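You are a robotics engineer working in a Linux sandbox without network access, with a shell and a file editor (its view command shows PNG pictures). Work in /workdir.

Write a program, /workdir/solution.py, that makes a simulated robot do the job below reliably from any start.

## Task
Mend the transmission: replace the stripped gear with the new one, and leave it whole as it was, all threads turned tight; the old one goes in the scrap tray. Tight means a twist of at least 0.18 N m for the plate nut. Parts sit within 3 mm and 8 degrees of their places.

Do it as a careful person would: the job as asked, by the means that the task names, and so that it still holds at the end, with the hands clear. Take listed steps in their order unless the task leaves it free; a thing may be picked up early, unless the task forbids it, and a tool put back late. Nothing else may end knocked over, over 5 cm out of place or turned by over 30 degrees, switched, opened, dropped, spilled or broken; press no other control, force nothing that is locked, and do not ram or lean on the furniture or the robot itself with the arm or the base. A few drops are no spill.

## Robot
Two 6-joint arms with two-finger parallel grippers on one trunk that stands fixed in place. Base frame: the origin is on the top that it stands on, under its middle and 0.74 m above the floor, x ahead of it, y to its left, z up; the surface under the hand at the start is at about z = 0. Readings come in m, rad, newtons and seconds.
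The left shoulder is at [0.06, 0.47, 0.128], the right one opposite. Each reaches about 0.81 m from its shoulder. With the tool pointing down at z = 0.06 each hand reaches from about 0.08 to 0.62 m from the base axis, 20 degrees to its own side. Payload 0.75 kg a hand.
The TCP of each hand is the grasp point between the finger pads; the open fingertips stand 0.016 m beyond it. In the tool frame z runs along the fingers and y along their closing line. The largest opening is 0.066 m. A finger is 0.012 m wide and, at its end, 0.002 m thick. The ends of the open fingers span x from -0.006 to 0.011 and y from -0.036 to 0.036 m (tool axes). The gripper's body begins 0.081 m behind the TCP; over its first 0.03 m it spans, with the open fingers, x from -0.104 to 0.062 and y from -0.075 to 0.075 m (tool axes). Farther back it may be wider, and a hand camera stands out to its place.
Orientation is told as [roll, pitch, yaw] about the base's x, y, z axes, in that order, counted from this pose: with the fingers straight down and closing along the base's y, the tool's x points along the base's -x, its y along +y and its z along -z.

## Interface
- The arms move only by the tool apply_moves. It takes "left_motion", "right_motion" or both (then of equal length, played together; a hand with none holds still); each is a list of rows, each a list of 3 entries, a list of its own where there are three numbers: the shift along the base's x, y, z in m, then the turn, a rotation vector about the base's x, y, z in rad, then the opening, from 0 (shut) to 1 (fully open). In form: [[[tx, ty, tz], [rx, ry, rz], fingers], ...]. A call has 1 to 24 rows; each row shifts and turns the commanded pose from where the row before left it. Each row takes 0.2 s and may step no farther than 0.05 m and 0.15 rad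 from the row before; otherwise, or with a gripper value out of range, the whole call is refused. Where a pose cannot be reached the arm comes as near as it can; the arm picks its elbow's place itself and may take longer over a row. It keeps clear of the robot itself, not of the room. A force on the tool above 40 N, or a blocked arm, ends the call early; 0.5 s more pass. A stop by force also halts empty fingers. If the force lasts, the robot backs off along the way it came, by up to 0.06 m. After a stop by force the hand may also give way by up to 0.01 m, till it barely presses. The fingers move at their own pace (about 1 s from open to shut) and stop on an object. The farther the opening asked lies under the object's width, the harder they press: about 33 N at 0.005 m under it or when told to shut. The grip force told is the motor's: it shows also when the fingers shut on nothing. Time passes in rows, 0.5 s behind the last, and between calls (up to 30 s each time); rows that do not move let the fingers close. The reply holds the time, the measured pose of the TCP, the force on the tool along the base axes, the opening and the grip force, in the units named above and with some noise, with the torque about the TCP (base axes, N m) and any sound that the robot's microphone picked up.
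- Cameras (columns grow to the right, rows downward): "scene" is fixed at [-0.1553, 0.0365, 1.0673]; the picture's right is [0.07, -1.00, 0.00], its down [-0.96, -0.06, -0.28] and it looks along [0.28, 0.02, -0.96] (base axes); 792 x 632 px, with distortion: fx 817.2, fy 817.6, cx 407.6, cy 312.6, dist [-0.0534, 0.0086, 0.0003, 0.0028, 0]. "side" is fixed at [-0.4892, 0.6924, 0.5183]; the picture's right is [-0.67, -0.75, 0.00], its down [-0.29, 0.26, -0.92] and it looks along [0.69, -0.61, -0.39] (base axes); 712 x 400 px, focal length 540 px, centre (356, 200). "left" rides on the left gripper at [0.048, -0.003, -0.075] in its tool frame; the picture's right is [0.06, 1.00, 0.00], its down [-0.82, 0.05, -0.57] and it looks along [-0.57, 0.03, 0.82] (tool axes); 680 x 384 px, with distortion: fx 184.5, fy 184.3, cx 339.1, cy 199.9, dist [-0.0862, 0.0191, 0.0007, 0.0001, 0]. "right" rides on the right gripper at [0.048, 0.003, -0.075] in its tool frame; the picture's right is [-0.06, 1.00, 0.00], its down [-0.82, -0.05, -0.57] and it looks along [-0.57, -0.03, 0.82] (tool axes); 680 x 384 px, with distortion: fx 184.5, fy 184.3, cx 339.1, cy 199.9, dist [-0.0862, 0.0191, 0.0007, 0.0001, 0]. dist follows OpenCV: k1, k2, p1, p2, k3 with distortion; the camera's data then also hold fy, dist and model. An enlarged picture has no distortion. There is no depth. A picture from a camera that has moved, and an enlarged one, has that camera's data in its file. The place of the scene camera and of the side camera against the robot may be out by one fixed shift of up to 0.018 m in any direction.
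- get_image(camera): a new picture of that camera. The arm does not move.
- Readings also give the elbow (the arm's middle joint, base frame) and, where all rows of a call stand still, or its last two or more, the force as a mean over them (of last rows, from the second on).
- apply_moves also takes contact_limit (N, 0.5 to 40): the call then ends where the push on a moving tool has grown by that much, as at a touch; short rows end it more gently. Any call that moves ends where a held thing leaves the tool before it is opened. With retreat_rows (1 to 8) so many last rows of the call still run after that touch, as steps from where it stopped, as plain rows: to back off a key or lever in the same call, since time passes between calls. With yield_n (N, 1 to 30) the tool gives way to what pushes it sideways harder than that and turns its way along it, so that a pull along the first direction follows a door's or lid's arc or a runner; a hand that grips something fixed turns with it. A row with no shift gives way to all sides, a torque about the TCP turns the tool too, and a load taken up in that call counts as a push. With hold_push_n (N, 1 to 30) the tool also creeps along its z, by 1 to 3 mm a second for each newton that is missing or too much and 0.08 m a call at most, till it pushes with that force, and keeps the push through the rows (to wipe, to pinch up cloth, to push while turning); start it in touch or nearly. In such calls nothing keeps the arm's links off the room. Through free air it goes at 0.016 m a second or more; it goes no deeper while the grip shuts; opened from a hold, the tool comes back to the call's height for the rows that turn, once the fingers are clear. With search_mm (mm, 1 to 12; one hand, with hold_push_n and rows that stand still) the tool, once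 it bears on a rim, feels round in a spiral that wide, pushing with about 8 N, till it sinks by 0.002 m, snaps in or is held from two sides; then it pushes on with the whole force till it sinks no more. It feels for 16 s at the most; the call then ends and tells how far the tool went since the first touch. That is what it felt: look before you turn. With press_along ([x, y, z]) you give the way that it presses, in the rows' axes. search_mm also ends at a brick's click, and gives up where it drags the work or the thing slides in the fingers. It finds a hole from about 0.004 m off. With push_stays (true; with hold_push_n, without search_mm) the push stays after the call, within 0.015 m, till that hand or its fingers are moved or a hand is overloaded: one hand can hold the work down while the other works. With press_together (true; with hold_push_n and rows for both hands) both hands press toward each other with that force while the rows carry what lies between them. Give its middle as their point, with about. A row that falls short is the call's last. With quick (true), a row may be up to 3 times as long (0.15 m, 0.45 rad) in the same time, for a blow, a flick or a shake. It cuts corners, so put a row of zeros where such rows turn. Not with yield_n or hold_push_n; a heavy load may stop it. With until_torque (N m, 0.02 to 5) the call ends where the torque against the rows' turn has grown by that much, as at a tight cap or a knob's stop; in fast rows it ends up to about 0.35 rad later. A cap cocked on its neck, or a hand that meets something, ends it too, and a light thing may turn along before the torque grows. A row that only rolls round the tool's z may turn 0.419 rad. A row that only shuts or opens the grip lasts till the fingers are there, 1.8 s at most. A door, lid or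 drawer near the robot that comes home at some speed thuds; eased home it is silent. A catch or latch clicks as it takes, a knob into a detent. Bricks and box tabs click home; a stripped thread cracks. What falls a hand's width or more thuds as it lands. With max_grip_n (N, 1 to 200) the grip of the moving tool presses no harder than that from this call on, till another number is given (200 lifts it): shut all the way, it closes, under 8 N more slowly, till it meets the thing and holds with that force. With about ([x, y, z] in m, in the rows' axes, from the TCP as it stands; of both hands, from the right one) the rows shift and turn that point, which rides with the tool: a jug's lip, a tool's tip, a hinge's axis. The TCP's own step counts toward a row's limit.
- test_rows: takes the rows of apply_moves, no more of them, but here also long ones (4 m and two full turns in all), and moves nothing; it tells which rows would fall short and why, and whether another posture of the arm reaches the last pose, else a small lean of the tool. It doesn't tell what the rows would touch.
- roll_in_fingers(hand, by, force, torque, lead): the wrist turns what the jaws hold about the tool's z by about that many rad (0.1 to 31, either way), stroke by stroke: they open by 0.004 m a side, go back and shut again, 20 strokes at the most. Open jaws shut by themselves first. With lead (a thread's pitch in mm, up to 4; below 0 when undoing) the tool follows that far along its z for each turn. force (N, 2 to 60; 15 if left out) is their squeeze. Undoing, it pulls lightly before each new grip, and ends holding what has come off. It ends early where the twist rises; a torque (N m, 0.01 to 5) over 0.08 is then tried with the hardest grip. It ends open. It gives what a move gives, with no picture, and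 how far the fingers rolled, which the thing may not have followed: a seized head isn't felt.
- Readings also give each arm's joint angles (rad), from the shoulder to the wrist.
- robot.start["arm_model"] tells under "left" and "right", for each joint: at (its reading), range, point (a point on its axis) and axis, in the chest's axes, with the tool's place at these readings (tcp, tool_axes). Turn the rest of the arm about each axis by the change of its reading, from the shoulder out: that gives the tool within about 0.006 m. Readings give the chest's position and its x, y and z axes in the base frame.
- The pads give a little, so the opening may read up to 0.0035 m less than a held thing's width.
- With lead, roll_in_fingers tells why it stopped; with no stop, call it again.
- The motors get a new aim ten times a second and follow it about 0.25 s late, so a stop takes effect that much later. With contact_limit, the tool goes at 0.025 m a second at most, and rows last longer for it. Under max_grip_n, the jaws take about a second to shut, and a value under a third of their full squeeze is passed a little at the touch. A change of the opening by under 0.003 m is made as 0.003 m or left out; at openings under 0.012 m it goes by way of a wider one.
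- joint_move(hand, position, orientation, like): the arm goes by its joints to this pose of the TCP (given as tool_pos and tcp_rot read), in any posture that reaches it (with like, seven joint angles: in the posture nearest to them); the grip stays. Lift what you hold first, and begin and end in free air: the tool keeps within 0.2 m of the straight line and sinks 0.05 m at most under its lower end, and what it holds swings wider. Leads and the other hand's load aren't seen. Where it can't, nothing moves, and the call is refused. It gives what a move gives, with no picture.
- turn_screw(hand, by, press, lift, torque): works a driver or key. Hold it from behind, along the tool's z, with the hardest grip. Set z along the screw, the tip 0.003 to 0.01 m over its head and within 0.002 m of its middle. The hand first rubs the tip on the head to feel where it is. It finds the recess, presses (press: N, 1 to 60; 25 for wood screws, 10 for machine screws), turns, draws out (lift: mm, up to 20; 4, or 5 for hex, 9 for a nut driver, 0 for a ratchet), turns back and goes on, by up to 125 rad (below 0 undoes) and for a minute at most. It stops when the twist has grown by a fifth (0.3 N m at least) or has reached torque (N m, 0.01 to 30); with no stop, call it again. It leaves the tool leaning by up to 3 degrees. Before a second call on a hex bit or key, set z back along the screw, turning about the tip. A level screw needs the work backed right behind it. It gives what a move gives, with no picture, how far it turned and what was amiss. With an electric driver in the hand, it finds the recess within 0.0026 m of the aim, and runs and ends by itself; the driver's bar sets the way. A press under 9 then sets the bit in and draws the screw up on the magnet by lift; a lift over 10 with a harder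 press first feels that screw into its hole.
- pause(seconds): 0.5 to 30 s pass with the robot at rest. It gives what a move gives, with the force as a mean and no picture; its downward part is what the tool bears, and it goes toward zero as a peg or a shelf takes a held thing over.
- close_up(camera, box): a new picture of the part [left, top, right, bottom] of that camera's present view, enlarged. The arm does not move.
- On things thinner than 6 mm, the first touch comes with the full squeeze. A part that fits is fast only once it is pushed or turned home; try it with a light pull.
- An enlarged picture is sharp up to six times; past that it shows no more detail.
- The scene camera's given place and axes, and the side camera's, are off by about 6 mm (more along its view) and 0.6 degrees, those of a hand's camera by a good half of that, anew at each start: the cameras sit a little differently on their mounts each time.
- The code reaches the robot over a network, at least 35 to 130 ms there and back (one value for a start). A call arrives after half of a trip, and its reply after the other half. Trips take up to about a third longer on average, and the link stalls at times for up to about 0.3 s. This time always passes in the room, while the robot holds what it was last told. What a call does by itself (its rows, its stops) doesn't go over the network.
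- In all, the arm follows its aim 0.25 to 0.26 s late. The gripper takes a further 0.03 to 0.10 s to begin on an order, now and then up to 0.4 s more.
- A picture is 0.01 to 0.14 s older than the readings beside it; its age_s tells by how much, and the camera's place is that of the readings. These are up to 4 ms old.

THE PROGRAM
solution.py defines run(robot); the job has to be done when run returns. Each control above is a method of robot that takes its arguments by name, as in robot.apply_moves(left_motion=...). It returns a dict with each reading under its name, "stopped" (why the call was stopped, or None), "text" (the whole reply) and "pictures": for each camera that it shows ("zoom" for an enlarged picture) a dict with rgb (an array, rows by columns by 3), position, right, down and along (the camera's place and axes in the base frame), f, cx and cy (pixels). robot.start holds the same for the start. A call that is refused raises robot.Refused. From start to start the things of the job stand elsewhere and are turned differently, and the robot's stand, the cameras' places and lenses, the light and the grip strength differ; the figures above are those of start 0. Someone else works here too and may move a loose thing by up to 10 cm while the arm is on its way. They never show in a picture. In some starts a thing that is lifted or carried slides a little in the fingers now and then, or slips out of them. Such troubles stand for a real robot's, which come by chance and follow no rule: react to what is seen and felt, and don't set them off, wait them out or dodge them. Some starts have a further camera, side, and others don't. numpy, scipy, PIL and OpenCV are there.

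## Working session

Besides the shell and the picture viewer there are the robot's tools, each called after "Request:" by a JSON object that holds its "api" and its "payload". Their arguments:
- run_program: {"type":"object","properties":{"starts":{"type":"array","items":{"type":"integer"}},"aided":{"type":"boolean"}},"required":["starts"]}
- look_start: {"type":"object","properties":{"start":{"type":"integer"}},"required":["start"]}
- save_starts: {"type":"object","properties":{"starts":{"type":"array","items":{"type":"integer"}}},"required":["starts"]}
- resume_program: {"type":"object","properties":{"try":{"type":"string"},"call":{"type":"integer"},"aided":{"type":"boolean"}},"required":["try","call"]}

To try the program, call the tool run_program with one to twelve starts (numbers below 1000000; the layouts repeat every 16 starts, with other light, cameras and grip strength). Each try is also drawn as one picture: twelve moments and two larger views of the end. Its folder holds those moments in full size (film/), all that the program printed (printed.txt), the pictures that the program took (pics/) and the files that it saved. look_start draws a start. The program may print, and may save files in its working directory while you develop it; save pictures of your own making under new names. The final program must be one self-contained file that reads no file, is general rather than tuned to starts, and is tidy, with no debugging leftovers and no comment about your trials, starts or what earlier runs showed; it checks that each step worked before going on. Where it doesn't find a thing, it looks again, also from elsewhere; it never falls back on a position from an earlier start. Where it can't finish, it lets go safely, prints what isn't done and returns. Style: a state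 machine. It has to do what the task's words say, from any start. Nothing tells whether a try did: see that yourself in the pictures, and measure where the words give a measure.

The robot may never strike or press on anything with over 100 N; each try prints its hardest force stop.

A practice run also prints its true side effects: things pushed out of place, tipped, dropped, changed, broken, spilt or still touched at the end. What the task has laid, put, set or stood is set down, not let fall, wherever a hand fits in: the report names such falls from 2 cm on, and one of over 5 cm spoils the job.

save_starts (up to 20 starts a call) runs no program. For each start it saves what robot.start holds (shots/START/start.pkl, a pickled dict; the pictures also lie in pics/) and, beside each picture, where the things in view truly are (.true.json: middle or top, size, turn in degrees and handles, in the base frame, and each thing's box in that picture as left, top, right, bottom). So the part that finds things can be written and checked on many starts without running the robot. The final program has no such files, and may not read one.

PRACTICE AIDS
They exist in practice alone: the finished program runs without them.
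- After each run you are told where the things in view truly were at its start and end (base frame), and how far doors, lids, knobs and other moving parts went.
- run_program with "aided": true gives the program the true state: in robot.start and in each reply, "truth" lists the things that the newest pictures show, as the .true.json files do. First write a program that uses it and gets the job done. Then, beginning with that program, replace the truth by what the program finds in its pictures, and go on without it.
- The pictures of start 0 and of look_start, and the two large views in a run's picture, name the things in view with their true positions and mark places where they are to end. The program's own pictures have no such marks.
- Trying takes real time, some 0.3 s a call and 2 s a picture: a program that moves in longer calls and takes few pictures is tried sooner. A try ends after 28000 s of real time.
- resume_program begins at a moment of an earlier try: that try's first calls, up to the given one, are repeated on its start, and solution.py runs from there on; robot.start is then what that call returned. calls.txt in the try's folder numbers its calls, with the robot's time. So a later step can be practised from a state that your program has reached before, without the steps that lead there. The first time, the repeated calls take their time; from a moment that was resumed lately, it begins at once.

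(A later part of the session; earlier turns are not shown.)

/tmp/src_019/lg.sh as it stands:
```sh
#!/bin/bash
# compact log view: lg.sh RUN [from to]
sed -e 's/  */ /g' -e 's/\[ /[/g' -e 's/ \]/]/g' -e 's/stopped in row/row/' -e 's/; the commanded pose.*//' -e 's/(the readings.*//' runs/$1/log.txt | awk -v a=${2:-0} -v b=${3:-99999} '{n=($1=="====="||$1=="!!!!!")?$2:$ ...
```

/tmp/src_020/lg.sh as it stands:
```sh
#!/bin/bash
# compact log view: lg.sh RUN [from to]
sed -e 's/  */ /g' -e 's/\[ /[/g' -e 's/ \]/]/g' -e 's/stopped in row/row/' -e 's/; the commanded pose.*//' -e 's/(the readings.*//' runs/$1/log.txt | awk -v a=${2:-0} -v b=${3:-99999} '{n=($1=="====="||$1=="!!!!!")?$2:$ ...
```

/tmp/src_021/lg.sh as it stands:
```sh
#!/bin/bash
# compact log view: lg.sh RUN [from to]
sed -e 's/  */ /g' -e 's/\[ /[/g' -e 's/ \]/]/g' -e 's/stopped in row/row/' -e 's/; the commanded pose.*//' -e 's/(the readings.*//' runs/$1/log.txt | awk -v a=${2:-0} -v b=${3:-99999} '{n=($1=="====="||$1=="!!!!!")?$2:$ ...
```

Request:
{"api": "run_program", "payload": {"starts": [109,112,113,114,115,116,117,118,119,120,121,122]}}

```text
start 109: the program ran to its end; ended at 1094 s after 830 calls; force stops 0; side effects: none; picture: runs/024_start109/film.png
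truly, at the start (base frame, m): lower sleeve middle [0.14, 0.036, 0.077], turned -90.0 degrees; new gear middle [0.066, 0.318, 0.006], turned 89.0 degrees; brass pinion middle [0.14, 0.074, 0.094], turned -90.0 degrees; output gear middle [0.14, 0.036, 0.09], turned -90.0 degrees; gear spacer middle [0.14, 0.036, 0.102], turned -90.0 degrees; bearing plate middle [0.14, 0.06, 0.112], turned -90.0 degrees; output pulley middle [0.14, 0.036, 0.126], turned -90.0 degrees; plate nut middle [0.14, 0.146, 0.127], turned -90.0 degrees; plate nut middle [0.14, -0.026, 0.127], turned -90.0 degrees; shaft keeper middle [0.14, 0.036, 0.144], turned -90.0 degrees; stripped gear middle [0.14, 0.074, 0.076], turned -90.0 degrees; scrap tray top [0.225, -0.22, 0.004], turned -90.0 degrees; leaflet middle [0.294, 0.337, 0.133], turned -87.0 degrees; pine blank middle [0.4, -0.35, 0.01], turned 83.0 degrees; driver chuck middle [0.45, 0.281, 0.028], turned to 0.0 degrees (shut 0.0, open 360.0); cordless driver middle [0.533, 0.187, 0.028], turned 90.0 degrees
truly, at the end (base frame, m): lower sleeve middle [0.14, 0.036, 0.077], turned -90.0 degrees; new gear middle [0.14, 0.074, 0.076], turned 90.0 degrees; brass pinion middle [0.14, 0.073, 0.094], turned -90.0 degrees; output gear middle [0.14, 0.035, 0.09], turned -90.0 degrees; gear spacer middle [0.14, 0.036, 0.102], turned -90.0 degrees; bearing plate middle [0.14, 0.06, 0.112], turned -90.0 degrees; output pulley middle [0.14, 0.036, 0.126], turned -90.0 degrees; plate nut middle [0.14, 0.146, 0.127], turned 132.0 degrees; plate nut middle [0.14, -0.026, 0.127], turned 40.0 degrees; shaft keeper middle [0.14, 0.036, 0.144], turned -90.0 degrees; stripped gear middle [0.224, -0.219, 0.01], turned 111.0 degrees; scrap tray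 top [0.225, -0.22, 0.004], turned -90.0 degrees; leaflet middle [0.294, 0.337, 0.133], turned -87.0 degrees; scrap tray middle [0.225, -0.22, 0.013], turned -90.0 degrees; pine blank middle [0.4, -0.35, 0.01], turned 83.0 degrees; pine blank middle [0.4, -0.24, 0.01], turned 91.0 degrees
truly, parts that move: driver chuck turns from 0 (shut) to 360 (open) degrees: 0 at the start, 0 to 0 on the way, 0 at the end; cordless driver trigger slides from 0 (shut) to 7 (open) mm: -0 at the start, -0 to -0 on the way, -0 at the end
park: the left arm was stopped: stopped in row 6 (left hand): the held thing left the tool; the commanded pose is now the measured one
The transmission is mended and the stripped gear lies in the scrap tray.
calls 831 real 1373 s

start 112: the program ran to its end; ended at 1166 s after 889 calls; force stops 0; side effects: none; picture: runs/024_start112/film.png
truly, at the start (base frame, m): lower sleeve middle [0.14, 0.036, 0.077], turned -90.0 degrees; new gear middle [-0.012, 0.256, 0.006], turned -105.0 degrees; brass pinion middle [0.14, 0.074, 0.094], turned -90.0 degrees; output gear middle [0.14, 0.036, 0.09], turned -90.0 degrees; gear spacer middle [0.14, 0.036, 0.102], turned -90.0 degrees; bearing plate middle [0.14, 0.06, 0.112], turned -90.0 degrees; output pulley middle [0.14, 0.036, 0.126], turned -90.0 degrees; plate nut middle [0.14, 0.146, 0.127], turned -90.0 degrees; plate nut middle [0.14, -0.026, 0.127], turned -90.0 degrees; shaft keeper middle [0.14, 0.036, 0.144], turned -90.0 degrees; stripped gear middle [0.14, 0.074, 0.076], turned -90.0 degrees; scrap tray top [0.225, -0.22, 0.004], turned -90.0 degrees; leaflet middle [0.307, 0.302, 0.133], turned -91.0 degrees; scrap tray middle [0.225, -0.22, 0.013],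 turned -90.0 degrees; pine blank middle [0.4, -0.24, 0.01], turned 91.0 degrees; wood screw middle [0.57, -0.09, 0.076], turned to 0.0 degrees (shut 0.0, open 3240.0)
truly, at the end (base frame, m): lower sleeve middle [0.14, 0.036, 0.077], turned -90.0 degrees; new gear middle [0.14, 0.074, 0.076], turned -90.0 degrees; brass pinion middle [0.14, 0.074, 0.094], turned -90.0 degrees; output gear middle [0.14, 0.036, 0.09], turned -90.0 degrees; gear spacer middle [0.14, 0.035, 0.102], turned -90.0 degrees; bearing plate middle [0.139, 0.06, 0.112], turned -90.0 degrees; output pulley middle [0.14, 0.036, 0.126], turned -90.0 degrees; plate nut middle [0.14, 0.146, 0.127], turned 162.0 degrees; plate nut middle [0.14, -0.026, 0.127], turned 138.0 degrees; shaft keeper middle [0.14, 0.036, 0.144], turned 0.0 degrees; stripped gear middle [0.225, -0.22, 0.01], turned 110.0 degrees; scrap tray top [0.225, -0.22, 0.004], turned -90.0 degrees; leaflet middle [0.307, 0.302, 0.133], turned -91.0 degrees; scrap tray middle [0.225, -0.22, 0.013], turned -90.0 degrees; pine blank middle [0.4, -0.35, 0.01], turned 83.0 degrees; pine blank middle [0.4, -0.24, 0.01], turned 91.0 degrees
truly, parts that move: wood screw turns from 0 (shut) to 3240 (open) degrees: 0 at the start, 0 to 0 on the way, 0 at the end; cordless driver trigger slides from 0 (shut) to 7 (open) mm: -0 at the start, -0 to -0 on the way, -0 at the end
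pick_up: the right nut is not where it lay
check_grasp: the right nut slipped out
The transmission is mended and the stripped gear lies in the scrap tray.
calls 890 real 1346 s

start 113: the program ran to its end; ended at 719 s after 667 calls; force stops 0; side effects: gearbox output on the floor; picture: runs/024_start113/film.png
truly, at the start (base frame, m): new gear middle [0.131, 0.242, 0.006], turned -10.0 degrees; output gear middle [0.14, 0.036, 0.09], turned -90.0 degrees; bearing plate middle [0.14, 0.06, 0.112], turned -90.0 degrees; output pulley middle [0.14, 0.036, 0.126], turned -90.0 degrees; plate nut middle [0.14, 0.146, 0.127], turned -90.0 degrees; plate nut middle [0.14, -0.026, 0.127], turned -90.0 degrees; shaft keeper middle [0.14, 0.036, 0.144], turned -90.0 degrees; stripped gear middle [0.14, 0.074, 0.076], turned -90.0 degrees; scrap tray top [0.225, -0.22, 0.004], turned -90.0 degrees; leaflet middle [0.292, 0.328, 0.133], turned -90.0 degrees; scrap tray middle [0.225, -0.22, 0.013], turned -90.0 degrees; cordless driver middle [0.533, 0.187, 0.028], turned 90.0 degrees; pine blank middle [0.4, -0.24, 0.01], turned 91.0 degrees; wood screw middle [0.57, -0.09, 0.076], turned to 0.0 degrees (shut 0.0, open 3240.0); pine blank middle [0.4, -0.35, 0.01], turned 83.0 degrees; drill battery pack middle [0.61, 0.165, 0.039], turned 90.0 degrees
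truly, at the end (base frame, m): lower sleeve middle [0.14, 0.036, 0.077], turned -90.0 degrees; new gear middle [0.14, 0.073, 0.076], turned -90.0 degrees; brass pinion middle [0.14, 0.074, 0.094], turned -90.0 degrees; output gear middle [-0.008, -0.275, -0.734], turned -85.0 degrees; gear spacer middle [0.108, -0.263, 0.005], turned 0.0 degrees; bearing plate middle [0.048, -0.221, 0.005], turned -91.0 degrees; output pulley middle [-0.04, -0.209, 0.009], turned -91.0 degrees; plate nut middle [-0.02, 0.286, 0.01], turned -175.0 degrees; plate nut middle [0.168, -0.324, 0.01], turned -117.0 degrees; shaft keeper middle [0.11, -0.182, 0.008], turned 0.0 degrees; stripped gear middle [0.224, -0.218, 0.01], turned 119.0 degrees; scrap tray top [0.225, -0.219, 0.004], turned -90.0 degrees; leaflet middle [0.292, 0.328, 0.133], turned -90.0 degrees; scrap tray middle [0.225, -0.219, 0.013], turned -90.0 degrees; pine blank middle [0.4, -0.24, 0.01], turned 91.0 degrees; driver chuck middle [0.45, 0.281, 0.028], turned to 0.0 degrees (shut 0.0, open 360.0)
truly, parts that move: wood screw turns from 0 (shut) to 3240 (open) degrees: 0 at the start, 0 to 0 on the way, 0 at the end; driver chuck turns from 0 (shut) to 360 (open) degrees: 0 at the start, 0 to 0 on the way, 0 at the end
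fit: the right arm was stopped: stopped in row 8 (right hand): the held thing left the tool; the commanded pose is now the measured one
find: the output gear is not to be seen
find: the output gear is not to be seen
find: the output gear is not to be seen
find: the output gear is not to be seen
find: the output gear is not to be seen
calls 668 real 978 s

start 114: the program ran to its end; ended at 1087 s after 827 calls; force stops 0; side effects: none; picture: runs/024_start114/film.png
truly, at the start (base frame, m): lower sleeve middle [0.14, 0.036, 0.077], turned -90.0 degrees; new gear middle [0.023, 0.311, 0.006], turned -24.0 degrees; brass pinion middle [0.14, 0.074, 0.094], turned -90.0 degrees; output gear middle [0.14, 0.036, 0.09], turned -90.0 degrees; bearing plate middle [0.14, 0.06, 0.112], turned -90.0 degrees; output pulley middle [0.14, 0.036, 0.126], turned -90.0 degrees; plate nut middle [0.14, 0.146, 0.127], turned -90.0 degrees; plate nut middle [0.14, -0.026, 0.127], turned -90.0 degrees; shaft keeper middle [0.14, 0.036, 0.144], turned -90.0 degrees; stripped gear middle [0.14, 0.074, 0.076], turned -90.0 degrees; scrap tray top [0.225, -0.22, 0.004], turned -90.0 degrees; leaflet middle [0.284, 0.321, 0.133], turned -91.0 degrees; scrap tray middle [0.225, -0.22, 0.013], turned -90.0 degrees; pine blank middle [0.4, -0.24, 0.01], turned 91.0 degrees; cordless driver middle [0.533, 0.187, 0.028], turned 90.0 degrees; driver chuck middle [0.45, 0.281, 0.028], turned to 0.0 degrees (shut 0.0, open 360.0)
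truly, at the end (base frame, m): lower sleeve middle [0.14, 0.036, 0.077], turned -90.0 degrees; new gear middle [0.14, 0.074, 0.076], turned -30.0 degrees; brass pinion middle [0.14, 0.074, 0.094], turned -90.0 degrees; output gear middle [0.14, 0.036, 0.09], turned -90.0 degrees; bearing plate middle [0.14, 0.059, 0.112], turned -90.0 degrees; output pulley middle [0.14, 0.036, 0.126], turned -90.0 degrees; plate nut middle [0.14, 0.146, 0.127], turned 165.0 degrees; plate nut middle [0.14, -0.026, 0.127], turned 69.0 degrees; shaft keeper middle [0.14, 0.036, 0.144], turned -1.0 degrees; stripped gear middle [0.225, -0.219, 0.01], turned 110.0 degrees; scrap tray top [0.226, -0.219, 0.004], turned -90.0 degrees; leaflet middle [0.284, 0.321, 0.133], turned -91.0 degrees; scrap tray middle [0.226, -0.219, 0.013], turned -90.0 degrees; pine blank middle [0.4, -0.35, 0.01], turned 83.0 degrees; pine blank middle [0.4, -0.24, 0.01], turned 91.0 degrees; driver chuck middle [0.45, 0.281, 0.028], turned to 0.0 degrees (shut 0.0, open 360.0)
truly, parts that move: driver chuck turns from 0 (shut) to 360 (open) degrees: 0 at the start, 0 to 0 on the way, 0 at the end; wood screw turns from 0 (shut) to 3240 (open) degrees: 0 at the start, 0 to 0 on the way, 0 at the end; cordless driver trigger slides from 0 (shut) to 7 (open) mm: -0 at the start, -0 to -0 on the way, -0 at the end
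park: the right arm was stopped: stopped in row 5 (right hand): the held thing left the tool; the commanded pose is now the measured one
The transmission is mended and the stripped gear lies in the scrap tray.
calls 828 real 1376 s

start 115: the program ran to its end; ended at 1121 s after 812 calls; force stops 0; side effects: none; picture: runs/024_start115/film.png
truly, at the start (base frame, m): new gear middle [0.077, 0.296, 0.006], turned 34.0 degrees; brass pinion middle [0.14, 0.074, 0.094], turned -90.0 degrees; output gear middle [0.14, 0.036, 0.09], turned -90.0 degrees; bearing plate middle [0.14, 0.06, 0.112], turned -90.0 degrees; output pulley middle [0.14, 0.036, 0.126], turned -90.0 degrees; plate nut middle [0.14, 0.146, 0.127], turned -90.0 degrees; plate nut middle [0.14, -0.026, 0.127], turned -90.0 degrees; shaft keeper middle [0.14, 0.036, 0.144], turned -90.0 degrees; stripped gear middle [0.14, 0.074, 0.076], turned -90.0 degrees; scrap tray top [0.225, -0.22, 0.004], turned -90.0 degrees; leaflet middle [0.29, 0.317, 0.133], turned -87.0 degrees; pine blank middle [0.4, -0.35, 0.01], turned 83.0 degrees; driver chuck middle [0.45, 0.281, 0.028], turned to 0.0 degrees (shut 0.0, open 360.0); cordless driver middle [0.533, 0.187, 0.028], turned 90.0 degrees; pine blank middle [0.4, -0.24, 0.01], turned 91.0 degrees; wood screw middle [0.57, -0.21, 0.076], turned to 0.0 degrees (shut 0.0, open 3240.0)
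truly, at the end (base frame, m): new gear middle [0.14, 0.074, 0.076], turned 30.0 degrees; brass pinion middle [0.14, 0.074, 0.094], turned -90.0 degrees; output gear middle [0.14, 0.036, 0.09], turned -90.0 degrees; bearing plate middle [0.14, 0.06, 0.112], turned -90.0 degrees; output pulley middle [0.14, 0.036, 0.126], turned -89.0 degrees; plate nut middle [0.14, 0.146, 0.127], turned 151.0 degrees; plate nut middle [0.14, -0.026, 0.127], turned 14.0 degrees; shaft keeper middle [0.14, 0.036, 0.144], turned -78.0 degrees; stripped gear middle [0.226, -0.22, 0.01], turned 148.0 degrees; scrap tray top [0.226, -0.219, 0.004], turned -90.0 degrees; leaflet middle [0.29, 0.317, 0.133], turned -87.0 degrees; scrap tray middle [0.226, -0.219, 0.013], turned -90.0 degrees; pine blank middle [0.4, -0.35, 0.01], turned 83.0 degrees; pine blank middle [0.4, -0.24, 0.01], turned 91.0 degrees; driver chuck middle [0.45, 0.281, 0.028], turned to 0.0 degrees (shut 0.0, open 360.0); wood block middle [0.177, -0.666, 0.023], turned -125.0 degrees
truly, parts that move: driver chuck turns from 0 (shut) to 360 (open) degrees: 0 at the start, 0 to 0 on the way, 0 at the end; wood screw turns from 0 (shut) to 3240 (open) degrees: 0 at the start, 0 to 0 on the way, 0 at the end; cordless driver trigger slides from 0 (shut) to 7 (open) mm: -0 at the start, -0 to -0 on the way, -0 at the end; wood screw turns from 0 (shut) to 3240 (open) degrees: 0 at the start, 0 to 0 on the way, 0 at the end; wood screw turns from 0 (shut) to 3240 (open) degrees: 0 at the start, 0 to 0 on the way, 0 at the end
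The transmission is mended and the stripped gear lies in the scrap tray.
calls 813 real 1401 s

start 116: the program ran to its end; ended at 1162 s after 865 calls; force stops 0; side effects: none; picture: runs/024_start116/film.png
truly, at the start (base frame, m): lower sleeve middle [0.14, 0.036, 0.077], turned -90.0 degrees; new gear middle [0.075, 0.309, 0.006], turned 80.0 degrees; brass pinion middle [0.14, 0.074, 0.094], turned -90.0 degrees; output gear middle [0.14, 0.036, 0.09], turned -90.0 degrees; bearing plate middle [0.14, 0.06, 0.112], turned -90.0 degrees; output pulley middle [0.14, 0.036, 0.126], turned -90.0 degrees; plate nut middle [0.14, 0.146, 0.127], turned -90.0 degrees; plate nut middle [0.14, -0.026, 0.127], turned -90.0 degrees; shaft keeper middle [0.14, 0.036, 0.144], turned -90.0 degrees; stripped gear middle [0.14, 0.074, 0.076], turned -90.0 degrees; scrap tray top [0.225, -0.22, 0.004], turned -90.0 degrees; leaflet middle [0.298, 0.283, 0.133], turned -88.0 degrees; scrap tray middle [0.225, -0.22, 0.013], turned -90.0 degrees; pine blank middle [0.4, -0.24, 0.01], turned 91.0 degrees; cordless driver middle [0.533, 0.187, 0.028], turned 90.0 degrees; wood screw middle [0.57, -0.21, 0.076], turned to 0.0 degrees (shut 0.0, open 3240.0)
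truly, at the end (base frame, m): lower sleeve middle [0.14, 0.036, 0.077], turned -90.0 degrees; new gear middle [0.14, 0.074, 0.076], turned 90.0 degrees; brass pinion middle [0.14, 0.073, 0.094], turned -90.0 degrees; output gear middle [0.14, 0.035, 0.09], turned -90.0 degrees; bearing plate middle [0.141, 0.059, 0.112], turned -90.0 degrees; output pulley middle [0.14, 0.036, 0.126], turned -90.0 degrees; plate nut middle [0.14, 0.146, 0.127], turned 150.0 degrees; plate nut middle [0.14, -0.026, 0.127], turned 25.0 degrees; shaft keeper middle [0.14, 0.036, 0.144], turned -1.0 degrees; stripped gear middle [0.225, -0.22, 0.01], turned 115.0 degrees; scrap tray top [0.225, -0.22, 0.004], turned -90.0 degrees; leaflet middle [0.298, 0.283, 0.133], turned -88.0 degrees; scrap tray middle [0.225, -0.22, 0.013], turned -90.0 degrees; pine blank middle [0.4, -0.35, 0.01], turned 83.0 degrees; pine blank middle [0.4, -0.24, 0.01], turned 91.0 degrees; parts bin middle [0.207, -0.675, 0.045], turned 145.0 degrees
truly, parts that move: wood screw turns from 0 (shut) to 3240 (open) degrees: 0 at the start, 0 to 0 on the way, 0 at the end
pick_up: the new gear is not where it lay
The transmission is mended and the stripped gear lies in the scrap tray.
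calls 866 real 1369 s

start 117: the program ran to its end; ended at 1238 s after 905 calls; force stops 0; side effects: none; picture: runs/024_start117/film.png
truly, at the start (base frame, m): lower sleeve middle [0.14, 0.036, 0.077], turned -90.0 degrees; new gear middle [0.008, 0.297, 0.006], turned -91.0 degrees; brass pinion middle [0.14, 0.074, 0.094], turned -90.0 degrees; output gear middle [0.14, 0.036, 0.09], turned -90.0 degrees; bearing plate middle [0.14, 0.06, 0.112], turned -90.0 degrees; output pulley middle [0.14, 0.036, 0.126], turned -90.0 degrees; plate nut middle [0.14, 0.146, 0.127], turned -90.0 degrees; plate nut middle [0.14, -0.026, 0.127], turned -90.0 degrees; shaft keeper middle [0.14, 0.036, 0.144], turned -90.0 degrees; stripped gear middle [0.14, 0.074, 0.076], turned -90.0 degrees; scrap tray top [0.225, -0.22, 0.004], turned -90.0 degrees; leaflet middle [0.299, 0.317, 0.133], turned -89.0 degrees; scrap tray middle [0.225, -0.22, 0.013], turned -90.0 degrees; pine blank middle [0.4, -0.24, 0.01], turned 91.0 degrees; cordless driver trigger middle [0.496, 0.187, 0.028], slid to -0.0 (shut 0.0, open 0.007); cordless driver middle [0.533, 0.188, 0.028], turned 90.0 degrees
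truly, at the end (base frame, m): lower sleeve middle [0.14, 0.035, 0.077], turned -90.0 degrees; new gear middle [0.14, 0.074, 0.076], turned -90.0 degrees; brass pinion middle [0.14, 0.074, 0.094], turned -90.0 degrees; output gear middle [0.14, 0.036, 0.09], turned -90.0 degrees; bearing plate middle [0.14, 0.06, 0.112], turned -90.0 degrees; output pulley middle [0.14, 0.035, 0.126], turned -90.0 degrees; plate nut middle [0.14, 0.146, 0.127], turned 156.0 degrees; plate nut middle [0.14, -0.026, 0.127], turned 23.0 degrees; shaft keeper middle [0.14, 0.036, 0.144], turned -90.0 degrees; stripped gear middle [0.225, -0.22, 0.01], turned 148.0 degrees; scrap tray top [0.225, -0.219, 0.004], turned -90.0 degrees; leaflet middle [0.299, 0.317, 0.133], turned -89.0 degrees; scrap tray middle [0.225, -0.219, 0.013], turned -90.0 degrees; pine blank middle [0.4, -0.35, 0.01], turned 83.0 degrees; pine blank middle [0.4, -0.24, 0.01], turned 91.0 degrees; driver chuck middle [0.45, 0.281, 0.028], turned to 0.0 degrees (shut 0.0, open 360.0)
truly, parts that move: cordless driver trigger slides from 0 (shut) to 7 (open) mm: -0 at the start, -0 to -0 on the way, -0 at the end; driver chuck turns from 0 (shut) to 360 (open) degrees: 0 at the start, 0 to 0 on the way, 0 at the end
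pick_up: the right nut is not where it lay
The transmission is mended and the stripped gear lies in the scrap tray.
calls 906 real 1416 s

start 118: the program ran to its end; ended at 1087 s after 824 calls; force stops 0; side effects: none; picture: runs/024_start118/film.png
truly, at the start (base frame, m): new gear middle [0.053, 0.194, 0.006], turned 144.0 degrees; brass pinion middle [0.14, 0.074, 0.094], turned -90.0 degrees; output gear middle [0.14, 0.036, 0.09], turned -90.0 degrees; bearing plate middle [0.14, 0.06, 0.112], turned -90.0 degrees; output pulley middle [0.14, 0.036, 0.126], turned -90.0 degrees; plate nut middle [0.14, 0.146, 0.127], turned -90.0 degrees; plate nut middle [0.14, -0.026, 0.127], turned -90.0 degrees; shaft keeper middle [0.14, 0.036, 0.144], turned -90.0 degrees; stripped gear middle [0.14, 0.074, 0.076], turned -90.0 degrees; scrap tray top [0.225, -0.22, 0.004], turned -90.0 degrees; leaflet middle [0.304, 0.298, 0.133], turned -90.0 degrees; scrap tray middle [0.225, -0.22, 0.013], turned -90.0 degrees; cordless driver middle [0.533, 0.187, 0.028], turned 90.0 degrees; pine blank middle [0.4, -0.24, 0.01], turned 91.0 degrees; wood screw middle [0.57, -0.09, 0.076], turned to 0.0 degrees (shut 0.0, open 3240.0); drill battery pack middle [0.61, 0.165, 0.039], turned 90.0 degrees
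truly, at the end (base frame, m): new gear middle [0.14, 0.073, 0.076], turned -150.0 degrees; brass pinion middle [0.14, 0.074, 0.094], turned -90.0 degrees; output gear middle [0.14, 0.036, 0.09], turned -90.0 degrees; bearing plate middle [0.14, 0.06, 0.112], turned -90.0 degrees; output pulley middle [0.14, 0.036, 0.126], turned -90.0 degrees; plate nut middle [0.14, 0.146, 0.127], turned 163.0 degrees; plate nut middle [0.14, -0.026, 0.127], turned 21.0 degrees; shaft keeper middle [0.14, 0.036, 0.144], turned -103.0 degrees; stripped gear middle [0.226, -0.22, 0.01], turned 109.0 degrees; scrap tray top [0.225, -0.22, 0.004], turned -90.0 degrees; leaflet middle [0.304, 0.298, 0.133], turned -90.0 degrees; scrap tray middle [0.225, -0.22, 0.013], turned -90.0 degrees; pine blank middle [0.4, -0.24, 0.01], turned 91.0 degrees; pine blank middle [0.4, -0.35, 0.01], turned 83.0 degrees; cordless driver middle [0.533, 0.187, 0.028], turned 90.0 degrees
truly, parts that move: wood screw turns from 0 (shut) to 3240 (open) degrees: 0 at the start, 0 to 0 on the way, 0 at the end; cordless driver trigger slides from 0 (shut) to 7 (open) mm: -0 at the start, -0 to -0 on the way, -0 at the end
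The transmission is mended and the stripped gear lies in the scrap tray.
calls 825 real 1364 s

start 119: the program ran to its end; ended at 1212 s after 928 calls; force stops 0; side effects: none; picture: runs/024_start119/film.png
truly, at the start (base frame, m): new gear middle [0.113, 0.305, 0.006], turned -131.0 degrees; brass pinion middle [0.14, 0.074, 0.094], turned -90.0 degrees; output gear middle [0.14, 0.036, 0.09], turned -90.0 degrees; bearing plate middle [0.14, 0.06, 0.112], turned -90.0 degrees; output pulley middle [0.14, 0.036, 0.126], turned -90.0 degrees; plate nut middle [0.14, 0.146, 0.127], turned -90.0 degrees; plate nut middle [0.14, -0.026, 0.127], turned -90.0 degrees; shaft keeper middle [0.14, 0.036, 0.144], turned -90.0 degrees; stripped gear middle [0.14, 0.074, 0.076], turned -90.0 degrees; scrap tray top [0.225, -0.22, 0.004], turned -90.0 degrees; leaflet middle [0.306, 0.349, 0.133], turned -90.0 degrees; scrap tray middle [0.225, -0.22, 0.013], turned -90.0 degrees; driver chuck middle [0.45, 0.281, 0.028], turned to 0.0 degrees (shut 0.0, open 360.0); cordless driver middle [0.533, 0.187, 0.028], turned 90.0 degrees; pine blank middle [0.4, -0.24, 0.01], turned 91.0 degrees; wood screw middle [0.57, -0.09, 0.076], turned to 0.0 degrees (shut 0.0, open 3240.0)
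truly, at the end (base frame, m): new gear middle [0.14, 0.073, 0.076], turned -150.0 degrees; brass pinion middle [0.14, 0.074, 0.094], turned -90.0 degrees; output gear middle [0.14, 0.036, 0.09], turned -90.0 degrees; bearing plate middle [0.139, 0.059, 0.112], turned -90.0 degrees; output pulley middle [0.14, 0.036, 0.126], turned -90.0 degrees; plate nut middle [0.14, 0.146, 0.127], turned 152.0 degrees; plate nut middle [0.14, -0.026, 0.127], turned 28.0 degrees; shaft keeper middle [0.14, 0.036, 0.144], turned 91.0 degrees; stripped gear middle [0.224, -0.219, 0.01], turned 149.0 degrees; scrap tray top [0.225, -0.219, 0.004], turned -90.0 degrees; leaflet middle [0.306, 0.349, 0.133], turned -90.0 degrees; scrap tray middle [0.225, -0.219, 0.013], turned -90.0 degrees; pine blank middle [0.4, -0.35, 0.01], turned 83.0 degrees; pine blank middle [0.4, -0.24, 0.01], turned 91.0 degrees; parts bin middle [0.207, -0.675, 0.045], turned 145.0 degrees; cordless driver trigger middle [0.496, 0.187, 0.028], slid to -0.0 (shut 0.0, open 0.007)
truly, parts that move: driver chuck turns from 0 (shut) to 360 (open) degrees: 0 at the start, 0 to 0 on the way, 0 at the end; wood screw turns from 0 (shut) to 3240 (open) degrees: 0 at the start, 0 to 0 on the way, 0 at the end; cordless driver trigger slides from 0 (shut) to 7 (open) mm: -0 at the start, -0 to -0 on the way, -0 at the end
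fit: the keeper sits badly in the fingers
The transmission is mended and the stripped gear lies in the scrap tray.
calls 929 real 1408 s

start 120: the program ran to its end; ended at 1093 s after 840 calls; force stops 0; side effects: none; picture: runs/024_start120/film.png
truly, at the start (base frame, m): new gear middle [0.067, 0.325, 0.006], turned 55.0 degrees; brass pinion middle [0.14, 0.074, 0.094], turned -90.0 degrees; output gear middle [0.14, 0.036, 0.09], turned -90.0 degrees; bearing plate middle [0.14, 0.06, 0.112], turned -90.0 degrees; output pulley middle [0.14, 0.036, 0.126], turned -90.0 degrees; plate nut middle [0.14, 0.146, 0.127], turned -90.0 degrees; plate nut middle [0.14, -0.026, 0.127], turned -90.0 degrees; shaft keeper middle [0.14, 0.036, 0.144], turned -90.0 degrees; stripped gear middle [0.14, 0.074, 0.076], turned -90.0 degrees; scrap tray top [0.225, -0.22, 0.004], turned -90.0 degrees; scrap tray middle [0.225, -0.22, 0.013], turned -90.0 degrees; leaflet middle [0.291, 0.326, 0.133], turned -89.0 degrees; pine blank middle [0.4, -0.24, 0.01], turned 91.0 degrees; cordless driver middle [0.533, 0.187, 0.028], turned 90.0 degrees; wood screw middle [0.57, -0.09, 0.076], turned to 0.0 degrees (shut 0.0, open 3240.0); pine blank middle [0.4, -0.35, 0.01], turned 83.0 degrees
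truly, at the end (base frame, m): new gear middle [0.14, 0.074, 0.076], turned 30.0 degrees; brass pinion middle [0.14, 0.074, 0.094], turned -90.0 degrees; output gear middle [0.14, 0.036, 0.09], turned -90.0 degrees; bearing plate middle [0.14, 0.06, 0.112], turned -90.0 degrees; output pulley middle [0.14, 0.035, 0.126], turned -90.0 degrees; plate nut middle [0.14, 0.146, 0.127], turned 159.0 degrees; plate nut middle [0.14, -0.026, 0.127], turned 32.0 degrees; shaft keeper middle [0.14, 0.036, 0.144], turned -69.0 degrees; stripped gear middle [0.226, -0.219, 0.01], turned 146.0 degrees; scrap tray top [0.226, -0.219, 0.004], turned -90.0 degrees; leaflet middle [0.291, 0.326, 0.133], turned -89.0 degrees; scrap tray middle [0.226, -0.219, 0.013], turned -90.0 degrees; pine blank middle [0.4, -0.35, 0.01], turned 83.0 degrees; pine blank middle [0.4, -0.24, 0.01], turned 91.0 degrees; cordless driver trigger middle [0.496, 0.187, 0.028], slid to -0.0 (shut 0.0, open 0.007)
truly, parts that move: wood screw turns from 0 (shut) to 3240 (open) degrees: 0 at the start, 0 to 0 on the way, 0 at the end; driver chuck turns from 0 (shut) to 360 (open) degrees: 0 at the start, 0 to 0 on the way, 0 at the end; cordless driver trigger slides from 0 (shut) to 7 (open) mm: -0 at the start, -0 to -0 on the way, -0 at the end
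The transmission is mended and the stripped gear lies in the scrap tray.
calls 841 real 1266 s

start 121: the program ran to its end; ended at 1098 s after 842 calls; force stops 0; side effects: none; picture: runs/024_start121/film.png
truly, at the start (base frame, m): lower sleeve middle [0.14, 0.036, 0.077], turned -90.0 degrees; new gear middle [0.009, 0.259, 0.006], turned 140.0 degrees; brass pinion middle [0.14, 0.074, 0.094], turned -90.0 degrees; output gear middle [0.14, 0.036, 0.09], turned -90.0 degrees; gear spacer middle [0.14, 0.036, 0.102], turned -90.0 degrees; bearing plate middle [0.14, 0.06, 0.112], turned -90.0 degrees; output pulley middle [0.14, 0.036, 0.126], turned -90.0 degrees; plate nut middle [0.14, 0.146, 0.127], turned -90.0 degrees; plate nut middle [0.14, -0.026, 0.127], turned -90.0 degrees; shaft keeper middle [0.14, 0.036, 0.144], turned -90.0 degrees; stripped gear middle [0.14, 0.074, 0.076], turned -90.0 degrees; scrap tray top [0.225, -0.22, 0.004], turned -90.0 degrees; scrap tray middle [0.225, -0.22, 0.013], turned -90.0 degrees; leaflet middle [0.293, 0.345, 0.133], turned -89.0 degrees; pine blank middle [0.4, -0.24, 0.01], turned 91.0 degrees; cordless driver middle [0.533, 0.187, 0.028], turned 90.0 degrees
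truly, at the end (base frame, m): lower sleeve middle [0.14, 0.036, 0.077], turned -90.0 degrees; new gear middle [0.14, 0.073, 0.076], turned 150.0 degrees; brass pinion middle [0.14, 0.074, 0.094], turned -90.0 degrees; output gear middle [0.14, 0.036, 0.09], turned -90.0 degrees; gear spacer middle [0.14, 0.036, 0.102], turned -71.0 degrees; bearing plate middle [0.139, 0.06, 0.112], turned -90.0 degrees; output pulley middle [0.14, 0.036, 0.126], turned -91.0 degrees; plate nut middle [0.14, 0.146, 0.127], turned 154.0 degrees; plate nut middle [0.14, -0.026, 0.127], turned 17.0 degrees; shaft keeper middle [0.14, 0.036, 0.144], turned -1.0 degrees; stripped gear middle [0.225, -0.219, 0.01], turned 110.0 degrees; scrap tray top [0.226, -0.219, 0.004], turned -90.0 degrees; leaflet middle [0.293, 0.345, 0.133], turned -89.0 degrees; scrap tray middle [0.226, -0.219, 0.013], turned -90.0 degrees; pine blank middle [0.4, -0.35, 0.01], turned 83.0 degrees; pine blank middle [0.4, -0.24, 0.01], turned 91.0 degrees
truly, parts that move: wood screw turns from 0 (shut) to 3240 (open) degrees: 0 at the start, 0 to 0 on the way, 0 at the end; driver chuck turns from 0 (shut) to 360 (open) degrees: 0 at the start, 0 to 0 on the way, 0 at the end; cordless driver trigger slides from 0 (shut) to 7 (open) mm: -0 at the start, -0 to -0 on the way, -0 at the end
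The transmission is mended and the stripped gear lies in the scrap tray.
calls 843 real 1274 s

start 122: the program ran to its end; ended at 1113 s after 845 calls; force stops 0; side effects: none; picture: runs/024_start122/film.png
truly, at the start (base frame, m): lower sleeve middle [0.14, 0.036, 0.077], turned -90.0 degrees; new gear middle [-0.006, 0.241, 0.006], turned 58.0 degrees; brass pinion middle [0.14, 0.074, 0.094], turned -90.0 degrees; output gear middle [0.14, 0.036, 0.09], turned -90.0 degrees; gear spacer middle [0.14, 0.036, 0.102], turned -90.0 degrees; bearing plate middle [0.14, 0.06, 0.112], turned -90.0 degrees; output pulley middle [0.14, 0.036, 0.126], turned -90.0 degrees; plate nut middle [0.14, 0.146, 0.127], turned -90.0 degrees; plate nut middle [0.14, -0.026, 0.127], turned -90.0 degrees; shaft keeper middle [0.14, 0.036, 0.144], turned -90.0 degrees; stripped gear middle [0.14, 0.074, 0.076], turned -90.0 degrees; scrap tray top [0.225, -0.22, 0.004], turned -90.0 degrees; leaflet middle [0.29, 0.339, 0.133], turned -86.0 degrees; driver chuck middle [0.45, 0.281, 0.028], turned to 0.0 degrees (shut 0.0, open 360.0); cordless driver trigger middle [0.496, 0.187, 0.028], slid to -0.0 (shut 0.0, open 0.007); cordless driver middle [0.533, 0.187, 0.028], turned 90.0 degrees
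truly, at the end (base frame, m): lower sleeve middle [0.14, 0.036, 0.077], turned -90.0 degrees; new gear middle [0.14, 0.073, 0.076], turned 30.0 degrees; brass pinion middle [0.14, 0.073, 0.094], turned -90.0 degrees; output gear middle [0.14, 0.036, 0.09], turned -90.0 degrees; gear spacer middle [0.14, 0.036, 0.102], turned -71.0 degrees; bearing plate middle [0.14, 0.06, 0.112], turned -90.0 degrees; output pulley middle [0.14, 0.036, 0.126], turned -90.0 degrees; plate nut middle [0.14, 0.146, 0.127], turned 159.0 degrees; plate nut middle [0.14, -0.026, 0.127], turned 18.0 degrees; shaft keeper middle [0.14, 0.036, 0.144], turned 1.0 degrees; stripped gear middle [0.224, -0.219, 0.01], turned 109.0 degrees; scrap tray top [0.225, -0.22, 0.004], turned -90.0 degrees; leaflet middle [0.29, 0.339, 0.133], turned -86.0 degrees; scrap tray middle [0.225, -0.22, 0.013], turned -90.0 degrees; pine blank middle [0.4, -0.35, 0.01], turned 83.0 degrees; pine blank middle [0.4, -0.24, 0.01], turned 91.0 degrees
truly, parts that move: driver chuck turns from 0 (shut) to 360 (open) degrees: 0 at the start, 0 to 0 on the way, 0 at the end; cordless driver trigger slides from 0 (shut) to 7 (open) mm: -0 at the start, -0 to -0 on the way, -0 at the end
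The transmission is mended and the stripped gear lies in the scrap tray.
calls 846 real 1293 s
```

```bash
cd /workdir; python3 src/stats.py 024 | cut -c1-200;  n=$(grep '!!!!!' runs/024_start113/log.txt | head -1 | awk '{print $2}'); src/lg.sh 024_start113 $((n-5)) $((n+4)) 260; ls runs/024_start113/film
```

```text
024_start109 peak 24 settles 109 fit(j/b):  | tight 9:0.37 11:0.38 | proud -0.3 -0.5 -0.6 0.1 0.5 0.2 -0.1 0.6 -0.2
      94 park  row 6 (left hand): the held thing left the to
024_start112 peak 27 settles 129 fit(j/b):  | tight 9:0.36 11:0.36 | proud -0.1 -0.9 -0.4 0.2 -1.6 -0.3 -0.8 0.7 0.2
      687 pick_up the right nut is not where it lay
      703 check_grasp the right nut slipped out
024_start113 peak 25 settles 59 fit(j/b):  | tight  | proud -0.2 -0.4
      496 fit  row 8 (right hand): the held thing left the 
      532 find the output gear is not to be seen
      566 find the output gear is not to be seen
      600 find the output gear is not to be seen
      634 find the output gear is not to be seen
      668 find the output gear is not to be seen
024_start114 peak 28 settles 107 fit(j/b): ker:1/0 | tight 9:0.38 11:0.38 | proud -0.2 -0.5 -0.4 -0.0 -0.3 -0.0 -0.0 0.6 -0.3
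      286 park  row 5 (right hand): the held thing left the
024_start115 peak 24 settles 94 fit(j/b):  | tight 9:0.38 11:0.37 | proud -0.2 -0.4 -0.7 0.4 -0.2 -0.3 -0.4 0.3 0.0
024_start116 peak 23 settles 122 fit(j/b): our:1/1 | tight 9:0.39 11:0.37 | proud -0.0 -0.5 -0.3 0.2 0.3 -0.1 0.2 0.1 -0.2
      414 pick_up the new gear is not where it lay
024_start117 peak 23 settles 130 fit(j/b): ker:7/6 | tight 9:0.39 11:0.35 | proud -0.0 -0.2 -0.4 0.3 0.3 -0.0 -0.0 0.6 -0.2
      660 pick_up the right nut is not where it lay
024_start118 peak 25 settles 104 fit(j/b): let:1/0 | tight 10:0.37 11:0.37 | proud -0.1 -0.5 -1.4 0.3 0.4 -0.2 -0.1 0.2 -0.3
024_start119 peak 25 settles 143 fit(j/b): let:1/1 ker:7/5 | tight 9:0.36 11:0.37 | proud -0.5 -0.4 -0.3 0.2 -0.5 0.3 -0.4 0.2 -1.0
      872 fit the keeper sits badly in the fingers
024_start120 peak 26 settles 108 fit(j/b): rit:1/1 ker:1/0 | tight 10:0.40 11:0.41 | proud -0.2 -0.2 -0.5 -0.1 -0.2 -0.5 0.2 0.7 0.2
024_start121 peak 27 settles 104 fit(j/b): ker:1/0 | tight 9:0.40 11:0.38 | proud -0.0 -0.2 -0.5 0.0 -1.6 -0.1 -1.4 0.9 0.2
024_start122 peak 24 settles 120 fit(j/b):  | tight 9:0.36 11:0.40 | proud -0.6 -0.9 -0.8 0.5 0.2 -0.2 -0.3 0.5 -0.2
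491 r pick_up t614 [-20.3 -280. 24.7] [0.3 0.2 89.9] lag [2.1 -0.5 0.7] F [-1.3, 0.2, 3.5] Mz 0.06 w 0.0599 0.1 
492 r settle<pick_up t614 [-20.4 -281.4 18.5] [0.1 0.2 89.8] lag [2.3 -0. 0.4] F [0.6, 0.9, 2.2] Mz -0.02 w 0.0599 0.0 
493 r set_fingers<shut_on<pick_up t616 [-19.6 -281.1 18.4] [0.1 0.2 89.8] lag [0.9 2. 3.6] F [-0.5, 1.4, 0.2] Mz 0.0 w 0.0435 33.4 
494 r pick_up t618 [-18. -282.2 42.8] [-0.3 0.2 89.8] load [-17.9 -282.5 24.4] [-0.4 0. 90.1] lag [-0.5 4.7 7.5] F [-0.2, 0.1, -5.5] Mz -0.01 w 0.0435 32.9 
===== 494 check_grasp output gear
495 sight_held output gear True share 0.98 n 184 strain 0.5 fits 1 1.7s grasp [-0.1 -0.1 18.4] [-0.5 -0.2 0.] change [-0.4 0. -0.3 0.4 -0.1 -0.1]
===== 495 fit output gear
496 r rise<travel<fit t620 [-16.6 -283.6 190.5] [0.2 -0.3 89.5] load [-16.6 -283.4 172.1] [-0.4 -0.5 89.6] lag [0.9 1.3 6.8] F [-0.4, 0.1, 0.4] Mz 0.01 w 0.0 26.3 ['heard: thud, thud, thud', 'row 8 (right hand): the held thing left the tool
!!!!! 496 fit the right arm was stopped: row 8 (right hand): the held thing left the tool
===== 496 recover output gear
497 r set_fingers<recover t622 [-16.5 -283.8 190.3] [0.1 -0.3 89.5] load [-16.4 -283.6 171.8] [-0.4 -0.5 89.5] lag [2.7 0.4 4.5] F [-0.3, -0.3, 0.6] Mz -0.01 w 0.0 25.8 
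498 r set_fingers<let_go<recover t623 [-16.5 -283.8 190.3] [0.1 -0.3 89.5] load [-16.4 -283.6 171.8] [-0.4 -0.5 89.5] lag [2.8 0.2 4.3] F [0.5, 0.6, 0.8] Mz -0.01 w 0.013 0.1 
499 r resync<rise<recover t624 [-16.4 -283.8 190.2] [0.1 -0.3 89.5] lag [2.8 0.2 4.3] F [0.0, 0.1, 0.4] Mz -0.01 w 0.013 0.1 
===== 499 choose output gear
===== 499 find output gear
500 r travel<search<find t625 [-17.7 -284.1 228.6] [-0. 0. 90.1] lag [-0. 1.6 6.3] F [1.1, -1.5, -2.5] Mz 0.03 w 0.066 0.2 
00_0s.png
01_36s.png
02_60s.png
03_95s.png
04_135s.png
05_168s.png
06_235s.png
07_292s.png
08_402s.png
09_552s.png
10_614s.png
11_719s.png
```

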